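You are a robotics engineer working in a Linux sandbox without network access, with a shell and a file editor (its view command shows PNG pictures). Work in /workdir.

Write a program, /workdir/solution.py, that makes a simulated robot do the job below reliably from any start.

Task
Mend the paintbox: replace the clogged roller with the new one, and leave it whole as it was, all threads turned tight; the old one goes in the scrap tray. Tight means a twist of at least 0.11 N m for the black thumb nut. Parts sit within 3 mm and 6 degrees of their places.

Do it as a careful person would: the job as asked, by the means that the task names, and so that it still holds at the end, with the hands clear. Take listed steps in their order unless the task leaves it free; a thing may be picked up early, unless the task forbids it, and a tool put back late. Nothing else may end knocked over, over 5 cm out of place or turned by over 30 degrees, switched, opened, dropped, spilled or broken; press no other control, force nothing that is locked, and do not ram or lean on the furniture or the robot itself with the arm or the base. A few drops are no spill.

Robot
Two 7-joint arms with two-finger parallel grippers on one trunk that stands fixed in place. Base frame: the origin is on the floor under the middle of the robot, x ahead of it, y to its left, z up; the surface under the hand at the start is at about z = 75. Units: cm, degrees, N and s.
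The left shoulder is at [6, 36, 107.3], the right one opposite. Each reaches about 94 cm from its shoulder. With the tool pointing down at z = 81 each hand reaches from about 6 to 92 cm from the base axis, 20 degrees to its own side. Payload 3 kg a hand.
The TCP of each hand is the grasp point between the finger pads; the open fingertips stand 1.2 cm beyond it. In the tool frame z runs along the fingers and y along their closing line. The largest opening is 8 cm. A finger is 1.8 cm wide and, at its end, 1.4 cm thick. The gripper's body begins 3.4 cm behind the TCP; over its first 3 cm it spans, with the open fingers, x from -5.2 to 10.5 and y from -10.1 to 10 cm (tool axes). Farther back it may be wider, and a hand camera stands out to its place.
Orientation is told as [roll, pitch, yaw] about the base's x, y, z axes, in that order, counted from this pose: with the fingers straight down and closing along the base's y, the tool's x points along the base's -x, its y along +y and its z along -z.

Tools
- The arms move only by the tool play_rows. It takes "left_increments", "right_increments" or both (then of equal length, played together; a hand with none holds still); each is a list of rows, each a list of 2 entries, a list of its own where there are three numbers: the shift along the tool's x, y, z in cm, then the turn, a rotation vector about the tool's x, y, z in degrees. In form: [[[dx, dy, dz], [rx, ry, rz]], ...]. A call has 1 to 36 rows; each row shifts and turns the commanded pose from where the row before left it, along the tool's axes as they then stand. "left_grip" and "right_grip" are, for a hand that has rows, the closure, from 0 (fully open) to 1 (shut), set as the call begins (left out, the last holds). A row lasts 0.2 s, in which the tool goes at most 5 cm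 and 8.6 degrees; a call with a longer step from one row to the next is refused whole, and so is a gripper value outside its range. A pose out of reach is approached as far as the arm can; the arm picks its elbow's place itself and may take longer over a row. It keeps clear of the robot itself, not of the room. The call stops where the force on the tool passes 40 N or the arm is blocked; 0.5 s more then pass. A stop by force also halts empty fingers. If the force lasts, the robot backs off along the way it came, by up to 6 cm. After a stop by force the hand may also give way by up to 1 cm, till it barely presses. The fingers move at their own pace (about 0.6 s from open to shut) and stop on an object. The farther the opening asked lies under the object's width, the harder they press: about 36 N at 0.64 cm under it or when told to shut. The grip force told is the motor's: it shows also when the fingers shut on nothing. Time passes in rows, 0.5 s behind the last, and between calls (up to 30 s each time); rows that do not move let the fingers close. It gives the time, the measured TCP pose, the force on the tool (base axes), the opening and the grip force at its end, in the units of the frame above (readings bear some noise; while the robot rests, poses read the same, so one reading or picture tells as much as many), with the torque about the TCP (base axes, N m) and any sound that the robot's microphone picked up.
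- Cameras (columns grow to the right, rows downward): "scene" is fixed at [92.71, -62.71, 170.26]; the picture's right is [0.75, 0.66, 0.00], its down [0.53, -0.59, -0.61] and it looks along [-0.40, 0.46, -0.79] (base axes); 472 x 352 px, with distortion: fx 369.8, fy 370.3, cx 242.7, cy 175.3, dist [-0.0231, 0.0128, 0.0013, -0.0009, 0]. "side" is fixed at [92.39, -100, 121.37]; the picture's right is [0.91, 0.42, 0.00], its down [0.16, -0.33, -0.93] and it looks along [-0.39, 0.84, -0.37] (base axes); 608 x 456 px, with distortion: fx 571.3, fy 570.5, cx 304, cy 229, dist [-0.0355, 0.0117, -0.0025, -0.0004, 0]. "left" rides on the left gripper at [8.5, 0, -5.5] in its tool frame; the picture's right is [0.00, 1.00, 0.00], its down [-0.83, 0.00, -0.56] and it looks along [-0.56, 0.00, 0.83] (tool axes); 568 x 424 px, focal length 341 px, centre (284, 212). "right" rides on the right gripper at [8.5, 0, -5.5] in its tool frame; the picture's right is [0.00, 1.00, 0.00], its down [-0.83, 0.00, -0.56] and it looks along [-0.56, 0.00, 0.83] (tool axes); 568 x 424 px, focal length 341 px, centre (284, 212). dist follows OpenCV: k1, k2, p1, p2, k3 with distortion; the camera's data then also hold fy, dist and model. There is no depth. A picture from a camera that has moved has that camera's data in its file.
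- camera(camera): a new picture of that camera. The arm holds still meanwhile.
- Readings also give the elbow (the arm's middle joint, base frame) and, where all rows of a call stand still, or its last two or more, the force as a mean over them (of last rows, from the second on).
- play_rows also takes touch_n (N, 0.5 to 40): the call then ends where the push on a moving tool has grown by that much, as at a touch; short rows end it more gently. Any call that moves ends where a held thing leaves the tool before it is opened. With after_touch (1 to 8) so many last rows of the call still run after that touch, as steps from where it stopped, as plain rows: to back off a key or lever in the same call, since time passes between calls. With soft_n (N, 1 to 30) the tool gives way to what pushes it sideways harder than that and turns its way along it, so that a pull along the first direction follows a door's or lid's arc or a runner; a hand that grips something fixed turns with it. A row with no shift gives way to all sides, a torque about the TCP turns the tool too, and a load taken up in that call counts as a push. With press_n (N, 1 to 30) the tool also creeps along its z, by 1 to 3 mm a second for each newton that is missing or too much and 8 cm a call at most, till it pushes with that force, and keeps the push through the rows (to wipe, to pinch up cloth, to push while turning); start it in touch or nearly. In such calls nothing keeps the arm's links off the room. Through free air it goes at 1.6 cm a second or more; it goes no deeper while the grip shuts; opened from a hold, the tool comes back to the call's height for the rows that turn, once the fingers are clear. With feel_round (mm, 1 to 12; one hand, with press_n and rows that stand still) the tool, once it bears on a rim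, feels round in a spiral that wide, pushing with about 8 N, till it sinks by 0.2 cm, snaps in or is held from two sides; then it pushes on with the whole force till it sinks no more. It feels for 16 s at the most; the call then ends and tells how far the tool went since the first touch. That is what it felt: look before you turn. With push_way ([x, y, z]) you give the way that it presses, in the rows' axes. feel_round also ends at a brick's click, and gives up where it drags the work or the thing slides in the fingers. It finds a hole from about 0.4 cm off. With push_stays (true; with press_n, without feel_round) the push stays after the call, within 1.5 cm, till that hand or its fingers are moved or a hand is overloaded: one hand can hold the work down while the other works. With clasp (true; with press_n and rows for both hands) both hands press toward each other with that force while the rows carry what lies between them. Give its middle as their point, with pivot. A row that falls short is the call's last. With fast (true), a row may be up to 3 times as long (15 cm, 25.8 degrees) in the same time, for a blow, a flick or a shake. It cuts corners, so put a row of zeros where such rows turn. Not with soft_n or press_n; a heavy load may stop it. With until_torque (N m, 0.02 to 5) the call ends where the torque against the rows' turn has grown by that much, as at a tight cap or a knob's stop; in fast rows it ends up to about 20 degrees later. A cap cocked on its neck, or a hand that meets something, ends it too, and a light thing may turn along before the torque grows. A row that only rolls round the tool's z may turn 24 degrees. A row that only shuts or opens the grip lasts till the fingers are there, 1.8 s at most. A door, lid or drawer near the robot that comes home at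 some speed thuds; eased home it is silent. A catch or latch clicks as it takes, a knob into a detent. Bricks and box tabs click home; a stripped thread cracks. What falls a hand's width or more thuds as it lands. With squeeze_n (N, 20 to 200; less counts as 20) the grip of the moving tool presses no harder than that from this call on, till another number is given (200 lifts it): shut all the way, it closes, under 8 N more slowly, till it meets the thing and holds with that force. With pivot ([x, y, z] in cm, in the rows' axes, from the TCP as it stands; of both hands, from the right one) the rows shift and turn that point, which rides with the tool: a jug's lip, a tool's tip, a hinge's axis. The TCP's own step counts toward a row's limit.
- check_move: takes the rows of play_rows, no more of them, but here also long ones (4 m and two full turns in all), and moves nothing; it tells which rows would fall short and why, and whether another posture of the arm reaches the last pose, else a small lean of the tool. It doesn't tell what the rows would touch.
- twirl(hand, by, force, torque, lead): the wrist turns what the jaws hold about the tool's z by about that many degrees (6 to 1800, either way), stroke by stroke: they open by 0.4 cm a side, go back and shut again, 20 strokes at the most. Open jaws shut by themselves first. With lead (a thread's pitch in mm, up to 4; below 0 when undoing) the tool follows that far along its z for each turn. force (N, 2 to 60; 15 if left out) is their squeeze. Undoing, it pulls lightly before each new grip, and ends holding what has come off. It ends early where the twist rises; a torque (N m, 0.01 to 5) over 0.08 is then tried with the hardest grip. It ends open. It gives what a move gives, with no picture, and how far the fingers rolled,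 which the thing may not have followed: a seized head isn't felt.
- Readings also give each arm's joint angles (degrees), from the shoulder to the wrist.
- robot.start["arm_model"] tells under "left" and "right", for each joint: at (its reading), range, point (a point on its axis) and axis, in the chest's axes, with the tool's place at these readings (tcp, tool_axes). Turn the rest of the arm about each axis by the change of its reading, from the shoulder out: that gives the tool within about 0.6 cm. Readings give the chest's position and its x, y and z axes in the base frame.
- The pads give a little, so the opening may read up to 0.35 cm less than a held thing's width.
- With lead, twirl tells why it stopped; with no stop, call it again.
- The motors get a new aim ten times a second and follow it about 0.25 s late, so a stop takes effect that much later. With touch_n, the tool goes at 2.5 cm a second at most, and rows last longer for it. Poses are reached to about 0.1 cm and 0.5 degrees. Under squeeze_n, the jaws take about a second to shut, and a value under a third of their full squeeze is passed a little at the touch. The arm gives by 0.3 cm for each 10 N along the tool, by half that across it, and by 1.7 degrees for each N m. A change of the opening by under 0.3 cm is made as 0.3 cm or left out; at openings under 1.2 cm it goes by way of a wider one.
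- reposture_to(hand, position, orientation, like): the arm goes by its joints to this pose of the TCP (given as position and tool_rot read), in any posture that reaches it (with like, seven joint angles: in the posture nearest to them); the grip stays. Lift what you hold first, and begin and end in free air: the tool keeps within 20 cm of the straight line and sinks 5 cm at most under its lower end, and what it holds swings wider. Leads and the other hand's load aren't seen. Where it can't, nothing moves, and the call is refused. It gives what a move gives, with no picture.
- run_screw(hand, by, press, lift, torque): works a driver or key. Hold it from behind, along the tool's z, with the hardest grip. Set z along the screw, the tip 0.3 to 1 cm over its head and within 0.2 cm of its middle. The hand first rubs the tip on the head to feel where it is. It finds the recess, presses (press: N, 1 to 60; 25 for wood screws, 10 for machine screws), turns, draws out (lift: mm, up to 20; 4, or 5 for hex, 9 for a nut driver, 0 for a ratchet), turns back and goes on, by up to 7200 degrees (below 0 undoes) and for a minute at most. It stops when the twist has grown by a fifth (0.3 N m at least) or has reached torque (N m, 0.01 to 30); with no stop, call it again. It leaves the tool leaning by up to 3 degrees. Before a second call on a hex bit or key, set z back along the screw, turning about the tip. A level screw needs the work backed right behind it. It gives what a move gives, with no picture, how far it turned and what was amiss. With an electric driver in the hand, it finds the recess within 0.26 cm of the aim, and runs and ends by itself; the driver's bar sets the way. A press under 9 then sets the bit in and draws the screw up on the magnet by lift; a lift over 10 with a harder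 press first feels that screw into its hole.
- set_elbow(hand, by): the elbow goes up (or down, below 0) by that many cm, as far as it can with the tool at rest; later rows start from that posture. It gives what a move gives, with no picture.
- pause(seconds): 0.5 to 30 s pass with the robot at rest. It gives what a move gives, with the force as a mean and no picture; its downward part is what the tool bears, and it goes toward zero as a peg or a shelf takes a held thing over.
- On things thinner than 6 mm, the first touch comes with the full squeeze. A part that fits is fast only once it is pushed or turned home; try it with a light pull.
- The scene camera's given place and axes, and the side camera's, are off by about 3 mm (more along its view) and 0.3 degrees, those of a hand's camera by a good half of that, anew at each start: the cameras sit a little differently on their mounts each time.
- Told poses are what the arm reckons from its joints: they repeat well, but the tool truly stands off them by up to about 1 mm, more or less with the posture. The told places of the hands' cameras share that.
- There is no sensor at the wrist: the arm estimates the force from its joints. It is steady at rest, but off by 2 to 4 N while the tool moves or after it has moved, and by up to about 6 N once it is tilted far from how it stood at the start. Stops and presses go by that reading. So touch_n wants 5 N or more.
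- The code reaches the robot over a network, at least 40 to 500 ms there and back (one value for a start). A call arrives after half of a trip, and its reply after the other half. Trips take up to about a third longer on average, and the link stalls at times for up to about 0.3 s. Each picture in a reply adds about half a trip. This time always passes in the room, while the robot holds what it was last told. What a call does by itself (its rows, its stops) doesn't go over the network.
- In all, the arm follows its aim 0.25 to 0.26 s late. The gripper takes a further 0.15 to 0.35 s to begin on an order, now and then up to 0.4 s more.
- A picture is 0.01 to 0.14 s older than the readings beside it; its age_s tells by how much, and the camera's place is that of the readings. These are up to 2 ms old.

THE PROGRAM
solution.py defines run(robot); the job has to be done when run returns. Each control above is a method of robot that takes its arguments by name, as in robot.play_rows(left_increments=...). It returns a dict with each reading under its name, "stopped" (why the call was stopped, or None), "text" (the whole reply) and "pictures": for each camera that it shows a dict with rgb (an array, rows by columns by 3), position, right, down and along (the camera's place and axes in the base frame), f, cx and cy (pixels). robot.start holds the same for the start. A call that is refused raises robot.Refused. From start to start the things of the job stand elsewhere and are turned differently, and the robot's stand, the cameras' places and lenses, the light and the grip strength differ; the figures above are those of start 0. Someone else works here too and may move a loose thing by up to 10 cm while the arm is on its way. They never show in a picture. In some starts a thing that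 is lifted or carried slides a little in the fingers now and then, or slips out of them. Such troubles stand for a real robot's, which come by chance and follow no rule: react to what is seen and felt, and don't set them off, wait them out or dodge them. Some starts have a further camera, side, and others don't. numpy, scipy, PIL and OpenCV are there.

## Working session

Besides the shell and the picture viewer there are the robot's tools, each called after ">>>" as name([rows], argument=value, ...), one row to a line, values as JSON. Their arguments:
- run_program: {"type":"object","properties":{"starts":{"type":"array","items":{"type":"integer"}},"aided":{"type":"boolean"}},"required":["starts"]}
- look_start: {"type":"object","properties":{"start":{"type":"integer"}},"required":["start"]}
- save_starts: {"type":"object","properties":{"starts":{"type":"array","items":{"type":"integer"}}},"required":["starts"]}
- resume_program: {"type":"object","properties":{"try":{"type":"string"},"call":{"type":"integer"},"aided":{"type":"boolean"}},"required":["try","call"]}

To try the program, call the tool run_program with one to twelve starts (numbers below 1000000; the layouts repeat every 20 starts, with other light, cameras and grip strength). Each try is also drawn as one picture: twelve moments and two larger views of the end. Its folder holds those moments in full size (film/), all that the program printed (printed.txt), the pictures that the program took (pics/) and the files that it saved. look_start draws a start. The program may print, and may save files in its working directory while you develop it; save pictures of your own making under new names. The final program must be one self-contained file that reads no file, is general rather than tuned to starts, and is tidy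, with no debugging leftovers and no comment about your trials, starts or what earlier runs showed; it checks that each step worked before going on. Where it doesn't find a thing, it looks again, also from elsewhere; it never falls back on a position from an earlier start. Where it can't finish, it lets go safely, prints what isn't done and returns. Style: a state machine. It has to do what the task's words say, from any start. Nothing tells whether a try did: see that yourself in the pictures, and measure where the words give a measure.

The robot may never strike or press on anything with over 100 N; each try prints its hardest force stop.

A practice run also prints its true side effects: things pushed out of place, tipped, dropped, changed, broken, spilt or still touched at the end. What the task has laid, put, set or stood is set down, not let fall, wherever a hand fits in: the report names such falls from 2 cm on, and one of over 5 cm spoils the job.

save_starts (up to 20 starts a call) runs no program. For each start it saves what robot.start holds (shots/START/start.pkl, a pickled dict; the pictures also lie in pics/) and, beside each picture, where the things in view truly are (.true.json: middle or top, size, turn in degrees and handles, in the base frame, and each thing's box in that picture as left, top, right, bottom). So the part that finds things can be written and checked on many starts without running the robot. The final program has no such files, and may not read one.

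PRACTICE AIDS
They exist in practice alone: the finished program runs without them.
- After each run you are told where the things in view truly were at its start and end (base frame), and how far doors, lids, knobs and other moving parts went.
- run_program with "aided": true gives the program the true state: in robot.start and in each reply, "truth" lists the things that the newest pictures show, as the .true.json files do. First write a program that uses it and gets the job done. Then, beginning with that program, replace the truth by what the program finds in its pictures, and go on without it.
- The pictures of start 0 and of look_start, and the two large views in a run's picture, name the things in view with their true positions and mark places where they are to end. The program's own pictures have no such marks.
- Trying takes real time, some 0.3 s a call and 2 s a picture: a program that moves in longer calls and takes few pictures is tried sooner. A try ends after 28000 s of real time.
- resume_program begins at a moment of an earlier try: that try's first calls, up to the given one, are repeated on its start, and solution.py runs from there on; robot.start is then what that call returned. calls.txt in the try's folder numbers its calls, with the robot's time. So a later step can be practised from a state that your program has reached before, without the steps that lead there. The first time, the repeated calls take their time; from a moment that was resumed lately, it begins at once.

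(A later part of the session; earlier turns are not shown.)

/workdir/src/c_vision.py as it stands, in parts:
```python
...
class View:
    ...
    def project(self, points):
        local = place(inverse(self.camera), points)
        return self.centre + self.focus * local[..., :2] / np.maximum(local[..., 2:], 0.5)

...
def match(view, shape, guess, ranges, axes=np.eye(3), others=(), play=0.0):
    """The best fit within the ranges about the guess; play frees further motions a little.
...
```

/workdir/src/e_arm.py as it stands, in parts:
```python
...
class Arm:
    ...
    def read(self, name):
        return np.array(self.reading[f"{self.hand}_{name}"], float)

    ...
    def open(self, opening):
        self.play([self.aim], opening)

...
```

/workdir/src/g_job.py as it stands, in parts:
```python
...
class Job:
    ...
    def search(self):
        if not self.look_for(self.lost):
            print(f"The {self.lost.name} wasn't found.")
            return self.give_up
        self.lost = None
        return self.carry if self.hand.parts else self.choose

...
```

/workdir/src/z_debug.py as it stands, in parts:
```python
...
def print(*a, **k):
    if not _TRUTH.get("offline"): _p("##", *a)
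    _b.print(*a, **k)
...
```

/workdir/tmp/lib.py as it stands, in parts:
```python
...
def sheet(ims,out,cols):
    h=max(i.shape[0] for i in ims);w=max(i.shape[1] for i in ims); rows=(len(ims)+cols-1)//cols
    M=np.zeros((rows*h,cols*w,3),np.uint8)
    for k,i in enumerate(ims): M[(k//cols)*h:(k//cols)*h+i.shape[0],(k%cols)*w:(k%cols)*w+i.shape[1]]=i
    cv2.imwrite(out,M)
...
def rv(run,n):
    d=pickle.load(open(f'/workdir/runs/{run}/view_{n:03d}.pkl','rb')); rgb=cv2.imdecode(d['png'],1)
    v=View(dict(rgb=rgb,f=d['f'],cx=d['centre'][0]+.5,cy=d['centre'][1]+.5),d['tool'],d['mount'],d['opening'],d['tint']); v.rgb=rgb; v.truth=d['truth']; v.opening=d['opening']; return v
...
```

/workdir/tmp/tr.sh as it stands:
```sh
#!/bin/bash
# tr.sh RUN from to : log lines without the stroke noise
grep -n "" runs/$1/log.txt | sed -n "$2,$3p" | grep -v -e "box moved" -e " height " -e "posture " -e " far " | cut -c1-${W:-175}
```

```bash
cd /workdir; W=200 tmp/tr.sh 023_start47 500 575; W=200 tmp/tr.sh 023_start47 673 727
```

```text
500:    DROP ('first nut', 'paintbox') 60 0 [-0.10725109 -0.42910483]
501:## Trouble in state lift: the held thing left the tool
502:1105 RECOVER first nut left
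503:1109 SEARCH first nut left
509:    v142 close first nut [50.85, 9.45, 75.7] yaw -75.2 s0.98 c0.74 v1.00 m0.85 axis [0.04, -0.04, 1.0] T[50.7, 9.4, 75.7] -123.0/180
510:    v142 close first nut [50.85, 9.45, 75.7] yaw -75.2 s0.99 c0.60 v1.00 m0.76 axis [0.04, -0.04, 1.0] T[50.7, 9.4, 75.7] -123.0/180
511:    v142 close first nut [50.66, 9.45, 75.97] yaw -1.0 s0.63 c0.77 v1.00 m0.56 axis [-1.0, 0.02, 0.05] T[50.7, 9.4, 75.7] -123.0/180
512:    v142 close first nut [50.66, 9.45, 75.97] yaw -1.0 s0.34 c0.48 v1.00 m0.23 axis [-1.0, 0.02, 0.05] T[50.7, 9.4, 75.7] -123.0/180
513:    v142 close first nut [56.55, 8.85, 80.65] yaw 87.8 s0.66 c0.52 v1.00 m0.48 axis [-0.04, -1.0, -0.02] T[50.7, 9.4, 75.7] -123.0/180
514:    v142 close first nut [56.55, 8.85, 80.65] yaw 87.8 s0.29 c0.15 v1.00 m0.11 axis [-0.04, -1.0, -0.02] T[50.7, 9.4, 75.7] -123.0/180
515:    v142 close first nut [50.85, 9.45, 75.7] yaw -75.2 s0.98 c0.74 v1.00 m0.85 axis [0.04, -0.04, 1.0] T[50.7, 9.4, 75.7] -123.0/180
516:    v142 close first nut [50.85, 9.45, 75.7] yaw -75.2 s0.99 c0.60 v1.00 m0.76 axis [0.04, -0.04, 1.0] T[50.7, 9.4, 75.7] -123.0/180
517:    v142 close first nut [50.92, 12.66, 80.71] yaw 2.3 s0.14 c0.00 v1.00 m0.00 axis [-1.0, -0.04, -0.05] T[50.7, 9.4, 75.7] -123.0/180
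518:    v142 close first nut [50.92, 12.66, 80.71] yaw 2.3 s0.76 c0.21 v1.00 m0.35 axis [-1.0, -0.04, -0.05] T[50.7, 9.4, 75.7] -123.0/180
519:    v142 close first nut [66.69, -1.21, 80.23] yaw 92.9 s0.00 c0.00 v0.00 m0.00 axis [-0.1, -0.07, 0.99] T[50.7, 9.4, 75.7] -123.0/180
520:    v142 close first nut [66.69, -1.21, 80.23] yaw 92.9 s0.56 c0.15 v0.65 m0.22 axis [-0.1, -0.07, 0.99] T[50.7, 9.4, 75.7] -123.0/180
521:    settled first nut in table [50.85, 9.45, 75.7] axis [0.04, -0.04, 1.0] astray True
522:1127 CHOOSE first nut left
523:1139 PLAN first nut left
524:    plan left room 2.6 joints [-35.0, 53.0, 100.0, 91.0, -34.0, 106.0, 66.0] stroke 0 cpu 166
526:1144 APPROACH first nut left
527:    v144 sight first nut [50.89, 9.44, 75.7] yaw -75.2 s0.98 c0.63 v1.00 m0.78  T[50.7, 9.4, 75.7] -123.0/180
528:    v145 sight first nut [50.89, 9.42, 75.7] yaw -75.2 s0.92 c0.74 v1.00 m0.79  T[50.7, 9.4, 75.7] -123.0/180
529:    at part err [-0.01, -0.05, -0.05] [0.2, 0.1, -0.4] F [-0.3, -0.2, 1.9] open 2.81 J [-41.0, 78.0, 72.0, 122.0, -87.0, 71.0, 3.0]
530:1155 GRASP first nut left
531:1157 LIFT first nut left
532:    v146 in hand first nut [50.89, 9.45, 83.83] yaw -75.5 s0.82 c0.94 v0.72 m0.79 grip [0.0, -0.006, 0.715] [0.0, -0.0, -0.0] T[50.7, 9.5, 83.8] -122.0/178
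533:1160 CARRY first nut left
534:    v147 in hand first nut [55.07, 14.92, 77.69] yaw -89.8 s0.88 c0.78 v0.72 m0.77 grip [0.0, -0.014, 0.715] [0.0, -0.0, -0.0] T[54.9, 15.0, 77.7] -136.0/176
535:1166 SET_DOWN first nut left
536:    over err [-0.07, 0.03, 1.61] [-0.3, -0.1, 0.1] F [-0.1, -0.9, 0.7] open 2.15 J [-50.0, 78.0, 74.0, 123.0, -88.0, 70.0, -19.0]
537:    down err [-0.06, 0.04, 0.01] [-0.2, -0.1, 0.1] F [-0.5, -0.8, 1.5] open 2.15 J [-49.0, 78.0, 72.0, 122.0, -90.0, 68.0, -19.0]
538:1171 RELEASE first nut left
539:    v148 sight first nut [54.96, 15.08, 75.7] yaw -90.0 s0.90 c0.36 v1.00 m0.54  
540:1174 CHOOSE first nut left
541:1179 PLAN first nut left
542:    plan left room 2.6 joints [-82.0, -28.0, 97.0, 91.0, 32.0, 105.0, 13.0] stroke 90 cpu 167
544:1184 APPROACH first nut left
545:    v150 sight first nut [54.95, 15.07, 75.7] yaw -60.0 s0.95 c0.69 v1.00 m0.78  
546:    v151 sight first nut [54.96, 15.08, 75.7] yaw -60.0 s0.86 c0.26 v1.00 m0.44  
547:    at part err [0.02, -0.06, -0.03] [0.3, 0.3, 0.1] F [-0.4, 0.2, 1.6] open 2.74 J [-111.0, -42.0, 138.0, 124.0, 54.0, 34.0, -72.0]
548:1195 GRASP first nut left
549:1203 LIFT first nut left
550:    v154 in hand first nut [54.96, 15.1, 83.77] yaw -104.8 s0.72 c0.85 v0.72 m0.67 grip [0.066, -0.008, 0.669] [-0.0, 0.0, -0.0] T[54.8, 15.1, 83.7] -135.0/180
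551:1207 CARRY first nut left
552:    v155 in hand first nut [63.89, -3.78, 83.95] yaw -146.8 s0.83 c1.00 v0.72 m0.83 grip [0.066, -0.013, 0.672] [-0.1, 0.0, 0.0] T[63.7, -3.8, 83.9] -177.0/179
553:    v155 sight paintbox [63.53, 1.38, 75.01] yaw 93.2 s0.88 c0.72 v0.84 m0.75  T[63.4, 1.4, 77.8] 93.0/0
554:    v156 in hand first nut [63.86, -3.83, 82.21] yaw -57.1 s0.84 c0.93 v0.72 m0.80 grip [0.066, -0.016, 0.668] [-0.1, 0.0, -0.0] T[63.8, -3.9, 82.2] -88.0/179
555:    v156 sight paintbox [63.53, 1.4, 75.05] yaw 93.4 s0.83 c0.69 v0.75 m0.69  T[63.4, 1.4, 77.8] 93.0/0
556:    v156 gauge [63.518, 1.426, 75.015] yaw 93.45 tilt [0.26, -0.2] moved [-0.01, 0.03, -0.039] sup [0.85, 0.84] T[63.4, 1.4, 77.8] 93.0/0
557:1219 SET_ON_STUD first nut left
558:    over err [-0.05, -0.02, 0.92] [-0.2, 0.1, -0.1] F [-0.8, -1.5, 1.9] open 2.15 J [-107.0, -60.0, 129.0, 86.0, 52.0, 60.0, -48.0]
559:    down err [-0.07, -0.02, -0.54] [-0.2, 0.1, 0.4] F [-0.5, -0.5, 1.4] open 2.15 J [-108.0, -62.0, 130.0, 86.0, 52.0, 59.0, -48.0]
560:## Trouble in state set_on_stud: the paintbox isn't where it was
561:1223 RECOVER first nut left
562:1226 SEARCH first nut left
563:    v157 in hand first nut [59.26, 1.41, 96.32] yaw 0.2 s0.80 c0.93 v0.72 m0.77 grip [0.066, -0.017, 0.675] [-0.1, 0.0, 0.0] T[59.2, 1.4, 96.3] -30.0/179
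564:    v157 locate paintbox [63.51, 1.41, 75.0] yaw 93.2 s0.92 c0.80 v1.00 m0.82  T[63.4, 1.4, 77.8] 93.0/0
565:1230 CARRY first nut left
566:    v158 in hand first nut [63.7, -3.83, 83.81] yaw 3.4 s0.90 c0.91 v0.72 m0.86 grip [0.066, -0.017, 0.676] [-0.2, 0.0, 0.0] T[63.6, -3.8, 83.8] -27.0/179
567:    v158 sight paintbox [63.54, 1.4, 74.96] yaw 93.3 s0.84 c0.84 v0.93 m0.76  T[63.4, 1.4, 77.8] 93.0/0
568:    v159 in hand first nut [63.9, -3.87, 82.13] yaw -86.6 s0.77 c0.98 v0.72 m0.77 grip [0.066, -0.014, 0.675] [-0.2, 0.0, 0.0] T[63.8, -3.9, 82.1] -117.0/179
569:    v159 sight paintbox [63.55, 1.37, 75.03] yaw 93.2 s0.75 c0.90 v0.72 m0.71  T[63.4, 1.4, 77.8] 93.0/0
570:    v159 gauge [63.529, 1.435, 75.058] yaw 93.26 tilt [0.18, -0.28] moved [-0.016, 0.065, 0.031] sup [0.81, 0.81] T[63.4, 1.4, 77.8] 93.0/0
571:1242 SET_ON_STUD first nut left
572:    over err [-0.0, 0.02, 0.89] [0.0, -0.1, 0.0] F [-0.3, -0.5, 1.4] open 2.15 J [-109.0, -58.0, 132.0, 86.0, 48.0, 58.0, -77.0]
573:    down err [-0.02, -0.02, -0.51] [0.1, -0.0, 0.0] F [0.1, 0.0, 1.2] open 2.15 J [-109.0, -60.0, 133.0, 86.0, 49.0, 57.0, -77.0]
574:## Trouble in state set_on_stud: the paintbox isn't where it was
575:1247 RECOVER first nut left
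673:## Trouble in state set_on_stud: the paintbox isn't where it was
674:1417 RECOVER first nut left
675:1420 SEARCH first nut left
676:    !! 1423.4 heard: thud | stopped in row 16 (left hand): the held thing left the tool; the commanded pose is now the measured one
677:## Trouble in state search: stopped in row 16 (left hand): the held thing left the tool; the commanded pose is now the measured one
678:1423 RECOVER first nut left
679:1427 SEARCH first nut left
685:    v183 close first nut [63.27, 2.1, 80.11] yaw 93.0 s0.60 c0.32 v1.00 m0.34 axis [-0.01, -0.12, 0.99] T[47.5, -1.2, 75.7] 39.0/0
686:    v183 close first nut [63.27, 2.1, 80.11] yaw 93.0 s0.59 c0.00 v1.00 m0.01 axis [-0.01, -0.12, 0.99] T[47.5, -1.2, 75.7] 39.0/0
687:    v183 close first nut [73.37, -7.44, 80.52] yaw 112.6 s0.52 c0.31 v0.52 m0.25 axis [0.38, -0.92, -0.1] T[47.5, -1.2, 75.7] 39.0/0
688:    v183 close first nut [73.37, -7.44, 80.52] yaw 112.6 s0.05 c0.13 v0.88 m0.02 axis [0.38, -0.92, -0.1] T[47.5, -1.2, 75.7] 39.0/0
689:    v183 close first nut [66.18, 12.9, 80.07] yaw 93.2 s0.41 c0.36 v1.00 m0.25 axis [0.05, -0.07, 1.0] T[47.3, 6.0, 75.7] 1.0/180
690:    v183 close first nut [66.18, 12.9, 80.07] yaw 93.2 s0.00 c0.00 v0.00 m0.00 axis [0.05, -0.07, 1.0] T[47.3, 6.0, 75.7] 1.0/180
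691:    v183 close first nut [62.4, 9.19, 81.04] yaw 93.3 s0.28 c0.00 v1.00 m0.00 axis [0.06, -0.99, 0.12] T[47.3, 6.0, 75.7] 1.0/180
692:    v183 close first nut [62.4, 9.19, 81.04] yaw 93.3 s0.74 c0.73 v1.00 m0.63 axis [0.06, -0.99, 0.12] T[47.3, 6.0, 75.7] 1.0/180
693:    v183 close first nut [52.37, 2.74, 81.24] yaw 119.5 s0.00 c0.00 v0.00 m0.00 axis [0.49, -0.87, 0.1] T[47.3, 6.0, 75.7] 1.0/180
694:    v183 close first nut [52.37, 2.74, 81.24] yaw 119.5 s0.53 c0.60 v0.80 m0.41 axis [0.49, -0.87, 0.1] T[47.3, 6.0, 75.7] 1.0/180
695:    v183 close first nut [66.68, -2.2, 76.18] yaw -3.8 s0.00 c0.00 v0.00 m0.00 axis [-0.95, 0.06, 0.29] T[47.5, -1.2, 75.7] 39.0/0
696:    v183 close first nut [66.68, -2.2, 76.18] yaw -3.8 s0.48 c0.42 v1.00 m0.31 axis [-0.95, 0.06, 0.29] T[47.5, -1.2, 75.7] 39.0/0
697:    settled first nut in table [63.27, 2.1, 80.11] axis [-0.01, -0.12, 0.99] astray True
698:1442 CHOOSE first nut left
699:1458 PLAN first nut left
700:    plan left room 1.1 joints [-82.0, -28.0, 97.0, 91.0, 32.0, 105.0, 13.0] stroke 0 cpu 239
702:1470 APPROACH first nut left
703:    v185 sight first nut [63.28, 2.08, 80.11] yaw 93.0 s0.37 c0.13 v1.00 m0.13  T[47.5, -1.2, 75.7] 39.0/0
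704:    v185 wide first nut [63.28, 2.08, 80.11] yaw 93.0 s0.37 c0.13 v1.00 m0.13  T[47.5, -1.2, 75.7] 39.0/0
705:## Trouble in state approach: the first nut isn't where it was
706:1475 RECOVER first nut left
707:1477 SEARCH first nut left
713:    v188 close first nut [64.82, 8.61, 75.86] yaw 93.1 s0.79 c0.74 v1.00 m0.68 axis [0.05, -1.0, -0.0] T[47.3, 6.0, 75.7] 1.0/180
714:    v188 close first nut [64.82, 8.61, 75.86] yaw 93.1 s0.38 c0.72 v1.00 m0.32 axis [0.05, -1.0, -0.0] T[47.3, 6.0, 75.7] 1.0/180
715:    v188 close first nut [60.41, 8.53, 80.56] yaw 96.6 s0.63 c0.46 v1.00 m0.43 axis [0.12, -0.99, 0.03] T[47.3, 6.0, 75.7] 1.0/180
716:    v188 close first nut [60.41, 8.53, 80.56] yaw 96.6 s0.25 c0.08 v1.00 m0.07 axis [0.12, -0.99, 0.03] T[47.3, 6.0, 75.7] 1.0/180
717:    v188 close first nut [61.57, 8.0, 75.71] yaw 93.1 s0.56 c0.93 v1.00 m0.55 axis [-0.14, -0.02, 0.99] T[47.3, 6.0, 75.7] 1.0/180
718:    v188 close first nut [61.57, 8.0, 75.71] yaw 93.1 s0.58 c0.69 v1.00 m0.48 axis [-0.14, -0.02, 0.99] T[47.3, 6.0, 75.7] 1.0/180
719:    v188 close first nut [61.66, 8.01, 75.66] yaw 93.4 s0.53 c0.95 v1.00 m0.52 axis [-0.38, -0.02, 0.93] T[47.3, 6.0, 75.7] 1.0/180
720:    v188 close first nut [61.66, 8.01, 75.66] yaw 93.4 s0.57 c0.68 v1.00 m0.47 axis [-0.38, -0.02, 0.93] T[47.3, 6.0, 75.7] 1.0/180
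721:    v188 close first nut [59.79, 6.97, 75.71] yaw -175.6 s0.33 c0.01 v1.00 m0.02 axis [1.0, 0.08, -0.01] T[47.3, 6.0, 75.7] 1.0/180
722:    v188 close first nut [59.79, 6.97, 75.71] yaw -175.6 s0.78 c0.24 v1.00 m0.38 axis [1.0, 0.08, -0.01] T[47.3, 6.0, 75.7] 1.0/180
723:    v188 close first nut [58.74, 7.75, 80.73] yaw -176.8 s0.27 c0.55 v1.00 m0.20 axis [1.0, 0.06, -0.07] T[47.3, 6.0, 75.7] 1.0/180
724:    v188 close first nut [58.74, 7.75, 80.73] yaw -176.8 s0.64 c0.03 v1.00 m0.12 axis [1.0, 0.06, -0.07] T[47.3, 6.0, 75.7] 1.0/180
725:    settled first nut in table [64.82, 8.61, 75.86] axis [0.05, -1.0, -0.0] astray True
726:1496 CHOOSE first nut left
727:1512 PLAN first nut left
```

```bash
cd /workdir; cat > tmp/c1.py <<'EOF'
exec(open('tmp/lib.py').read())
def crop(run,n,p,h=42,s=4,gain=2.0):
    v=rv(run,n); q=v.project(np.array(p,float)).astype(int); im=np.pad(v.rgb,((h,h),(h,h),(0,0)))[q[1]:q[1]+2*h,q[0]:q[0]+2*h,::-1]
    return cv2.resize(np.clip(im*gain,0,255).astype(np.uint8),(336,336),interpolation=cv2.INTER_CUBIC)
if __name__=='__main__':
  import re
  ims=[]
  for run,ns in (('023_start47',(144,145,148,151,154)),('018_start40',None)):
    L=open(f'runs/{run}/log.txt').read()
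    ms=[m for m in re.finditer(r'v(\d+) (?:sight|in hand) (?:first|second) nut (\[.*?\])',L) if ns is None or int(m[1]) in ns]
    if ns is None: ms=[m for m in ms if int(m[1])>65][:5]
    for m in ms[:5]: ims.append(crop(run,int(m[1]),eval(m[2]),h=60))
  sheet(ims,'tmp/a.png',5)
EOF
python3 tmp/c1.py; grep -e "nut" runs/023_start43/log.txt | grep -e "sight" -e settled | cut -c1-150
```

```text
    settled second nut in table [54.93, 10.43, 76.09] axis [0.38, 0.92, 0.01] astray True
    v25 sight second nut [54.96, 10.51, 76.09] yaw -112.4 s0.91 c0.81 v1.00 m0.82  T[55.0, 10.5, 76.1] 158.0/90
    v26 sight second nut [54.96, 10.49, 76.09] yaw -112.4 s0.88 c0.68 v1.00 m0.72  T[55.0, 10.5, 76.1] 158.0/90
    v29 sight second nut [33.88, 4.07, 75.7] yaw -135.0 s0.91 c0.89 v1.00 m0.86  T[34.0, 4.0, 75.7] 48.0/180
    settled first nut in table [44.62, -24.04, 75.7] axis [0.0, -0.0, 1.0] astray True
    v53 sight first nut [44.58, -24.12, 75.7] yaw 3.5 s0.98 c0.98 v1.00 m0.97  T[44.7, -24.1, 75.7] 26.0/180
    v54 sight first nut [44.58, -24.1, 75.7] yaw 3.5 s0.80 c0.97 v1.00 m0.79  T[44.7, -24.1, 75.7] 26.0/180
    settled first nut in table [33.11, 10.56, 75.63] axis [-0.0, -0.03, 1.0] astray True
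    v60 sight first nut [33.14, 10.59, 75.63] yaw -75.1 s1.00 c0.38 v1.00 m0.61  T[33.3, 10.6, 75.7] -14.0/180
    v61 sight first nut [33.15, 10.57, 75.63] yaw -75.1 s0.86 c0.78 v1.00 m0.77  T[33.3, 10.6, 75.7] -14.0/180
    v64 sight first nut [57.54, 2.54, 75.7] yaw -45.0 s0.85 c0.74 v1.00 m0.73  
    v141 sight first nut [57.66, 2.45, 75.7] yaw 165.0 s0.88 c0.72 v1.00 m0.75  
    v142 sight first nut [57.65, 2.45, 75.7] yaw 165.0 s0.84 c0.80 v1.00 m0.75  
    settled first nut in table [56.39, 5.55, 75.73] axis [0.0, -0.01, 1.0] astray True
    v149 sight first nut [56.36, 5.54, 75.73] yaw 89.6 s0.91 c0.68 v1.00 m0.75  T[56.4, 5.6, 75.7] 38.0/0
    v150 sight first nut [56.34, 5.48, 75.73] yaw 89.6 s0.87 c0.77 v1.00 m0.77  T[56.4, 5.6, 75.7] 38.0/0
    v153 sight first nut [59.95, -7.56, 75.7] yaw 90.0 s0.90 c0.76 v1.00 m0.79  T[60.0, -7.5, 75.7] 39.0/0
    v155 sight first nut [59.96, -7.57, 75.7] yaw 60.0 s0.91 c0.69 v1.00 m0.76  T[60.0, -7.5, 75.7] 39.0/0
    v156 sight first nut [59.98, -7.55, 75.7] yaw 60.0 s0.89 c0.69 v1.00 m0.74  T[60.0, -7.5, 75.7] 39.0/0
    v176 sight second nut [33.99, 3.97, 75.7] yaw 105.0 s0.91 c0.67 v1.00 m0.74  T[34.0, 4.0, 75.7] 48.0/180
    v177 sight second nut [33.97, 4.02, 75.7] yaw 105.0 s0.87 c0.79 v1.00 m0.77  T[34.0, 4.0, 75.7] 48.0/180
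    settled second nut in table [34.77, 4.5, 76.07] axis [-0.54, -0.84, -0.0] astray True
    v184 sight second nut [34.77, 4.55, 76.07] yaw 57.3 s0.78 c0.77 v1.00 m0.69  T[34.8, 4.6, 76.1] 147.0/90
    v185 sight second nut [34.82, 4.59, 76.07] yaw 57.3 s0.84 c0.93 v1.00 m0.81  T[34.8, 4.6, 76.1] 147.0/90
    v188 sight second nut [60.46, -6.63, 75.7] yaw 45.0 s0.95 c0.73 v1.00 m0.81  T[60.5, -6.5, 75.7] -130.0/0
    v190 sight second nut [60.47, -6.61, 75.7] yaw 75.0 s0.87 c0.68 v1.00 m0.72  T[60.5, -6.5, 75.7] -130.0/0
    v191 sight second nut [60.47, -6.63, 75.7] yaw 75.0 s0.87 c0.69 v1.00 m0.72  T[60.5, -6.5, 75.7] -130.0/0
```

View /workdir/tmp/a.png

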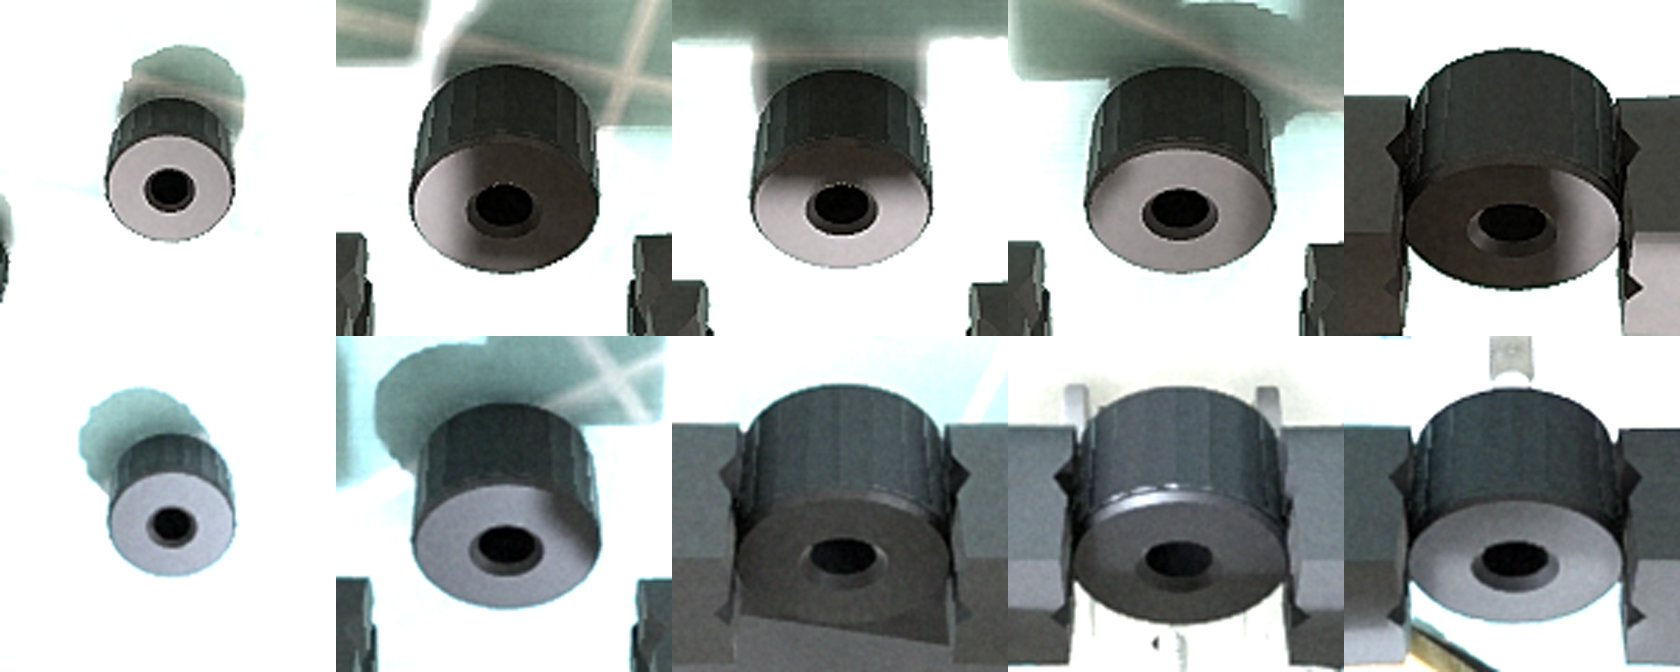

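```bash
cd /workdir; python3 - <<'EOF'
import re,glob,numpy as np
for f in sorted(glob.glob('runs/023_*/log.txt')):
    L=open(f).read().split('\n'); cl=[]
    for l in L:
        m=re.match(r'\s+v(\d+) close (.*?) (\[.*?\]) yaw \S+ s(\S+) c(\S+) v(\S+) .*?(T\[.*?\])?( \S+/\S+)?$',l)
        if m: cl.append(m)
        if 'settled' in l:
            g={}
            for m in cl: g.setdefault(m[3],[]).append(m)
            pos=re.search(r'\[.*?\]',l)[0]; out=[]
            for p,ms in g.items():
                ms=ms[:2]; t=ms[0][7]; e=np.linalg.norm(np.array(eval(p))[:2]-np.array(eval(t[1:]))[:2]) if t else 99
                out.append((p==pos,e<0.5,' '.join('%s/%s'%(m[4],m[5]) for m in ms)))
            best=[o for o in out if o[0]][0]; false=[o[2] for o in out if not o[1]]
            false.sort(key=lambda s:-min(float(x.split('/')[0]) for x in s.split()))
            print(f[9:16],l.split()[1][:6],l.split()[2][:6],'TRUE' if best[1] else 'FALSE',best[2],'| false:',false[:2]); cl=[]
EOF
grep -E " 12(1[6-9]|2[0-4])\.[0-9] s" runs/023_start47/calls.txt
```

```text
start40 second nut TRUE 0.81/0.65 0.91/0.87 | false: ['0.49/0.49 0.50/0.37', '0.57/0.76 0.38/0.62']
start40 first nut FALSE 0.00/0.00 0.74/0.76 | false: ['0.78/0.94 0.53/0.31', '0.52/0.54 0.59/0.69']
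start43 second nut TRUE 0.83/0.65 0.88/0.83 | false: ['0.43/0.83 0.43/0.07', '0.61/0.34 0.36/0.05']
start43 first nut TRUE 0.93/0.82 | false: ['0.29/0.30']
start43 first nut TRUE 0.89/0.72 0.97/0.34 | false: ['0.19/0.57 0.57/0.45', '0.58/0.33 0.00/0.00']
start43 cover in FALSE 0.96/1.00 0.98/0.99 | false: ['0.96/1.00 0.98/0.99', '0.65/0.05 0.37/0.19']
start43 cover in FALSE 0.98/1.00 0.91/0.96 | false: ['0.98/1.00 0.91/0.96', '0.00/0.00 0.00/0.00']
start43 clogge roller FALSE 0.89/0.93 0.83/0.88 | false: ['0.89/0.93 0.83/0.88', '0.60/0.99 0.28/0.74']
start43 new roller FALSE 0.84/0.86 0.76/0.36 | false: ['0.84/0.86 0.76/0.36', '0.37/0.86 0.65/0.73']
start43 cover in FALSE 0.96/0.92 0.94/0.96 | false: ['0.96/0.92 0.94/0.96', '0.00/0.00 0.00/0.00']
start43 first nut TRUE 0.89/0.79 0.90/0.71 | false: ['0.47/0.43 0.26/0.02', '0.06/0.01 0.56/0.47']
start43 second nut TRUE 0.87/0.79 0.86/0.72 | false: ['0.83/0.25 0.16/0.00', '0.16/0.00 0.42/0.41']
start47 second nut TRUE 0.92/0.91 0.80/0.91 | false: ['0.71/0.78 0.44/0.02', '0.00/0.00 0.73/1.00']
start47 first nut TRUE 0.91/0.98 0.95/0.46 | false: ['0.39/0.96 0.92/0.41', '0.27/0.49 0.64/0.62']
start47 cover in TRUE 0.93/0.92 0.96/1.00 | false: ['0.35/0.03 0.59/0.50', '0.43/0.18 0.22/0.63']
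start47 clogge roller TRUE 0.84/0.99 0.77/0.93 | false: ['0.23/0.94 0.35/0.37', '0.22/0.91 0.39/0.68']
start47 new roller TRUE 0.85/0.84 0.84/0.49 | false: ['0.60/0.96 0.31/0.28', '0.30/0.49 0.57/0.58']
start47 cover in TRUE 0.95/0.91 0.97/0.98 | false: ['0.77/0.04 0.72/0.45', '0.75/0.08 0.00/0.00']
start47 cover in TRUE 0.96/0.97 0.96/0.98 | false: ['0.00/0.00 0.00/0.00']
start47 first nut TRUE 0.98/0.74 0.99/0.60 | false: ['0.66/0.52 0.29/0.15', '0.14/0.00 0.76/0.21']
start47 first nut FALSE 0.60/0.32 0.59/0.00 | false: ['0.60/0.32 0.59/0.00', '0.28/0.00 0.74/0.73']
start47 first nut FALSE 0.79/0.74 0.38/0.72 | false: ['0.56/0.93 0.58/0.69', '0.53/0.95 0.57/0.68']
776 1216.6 s play_rows
777 1217.9 s play_rows
778 1218.7 s play_rows
779 1218.8 s camera
780 1220.3 s play_rows
781 1223.3 s play_rows
782 1224.5 s play_rows
```

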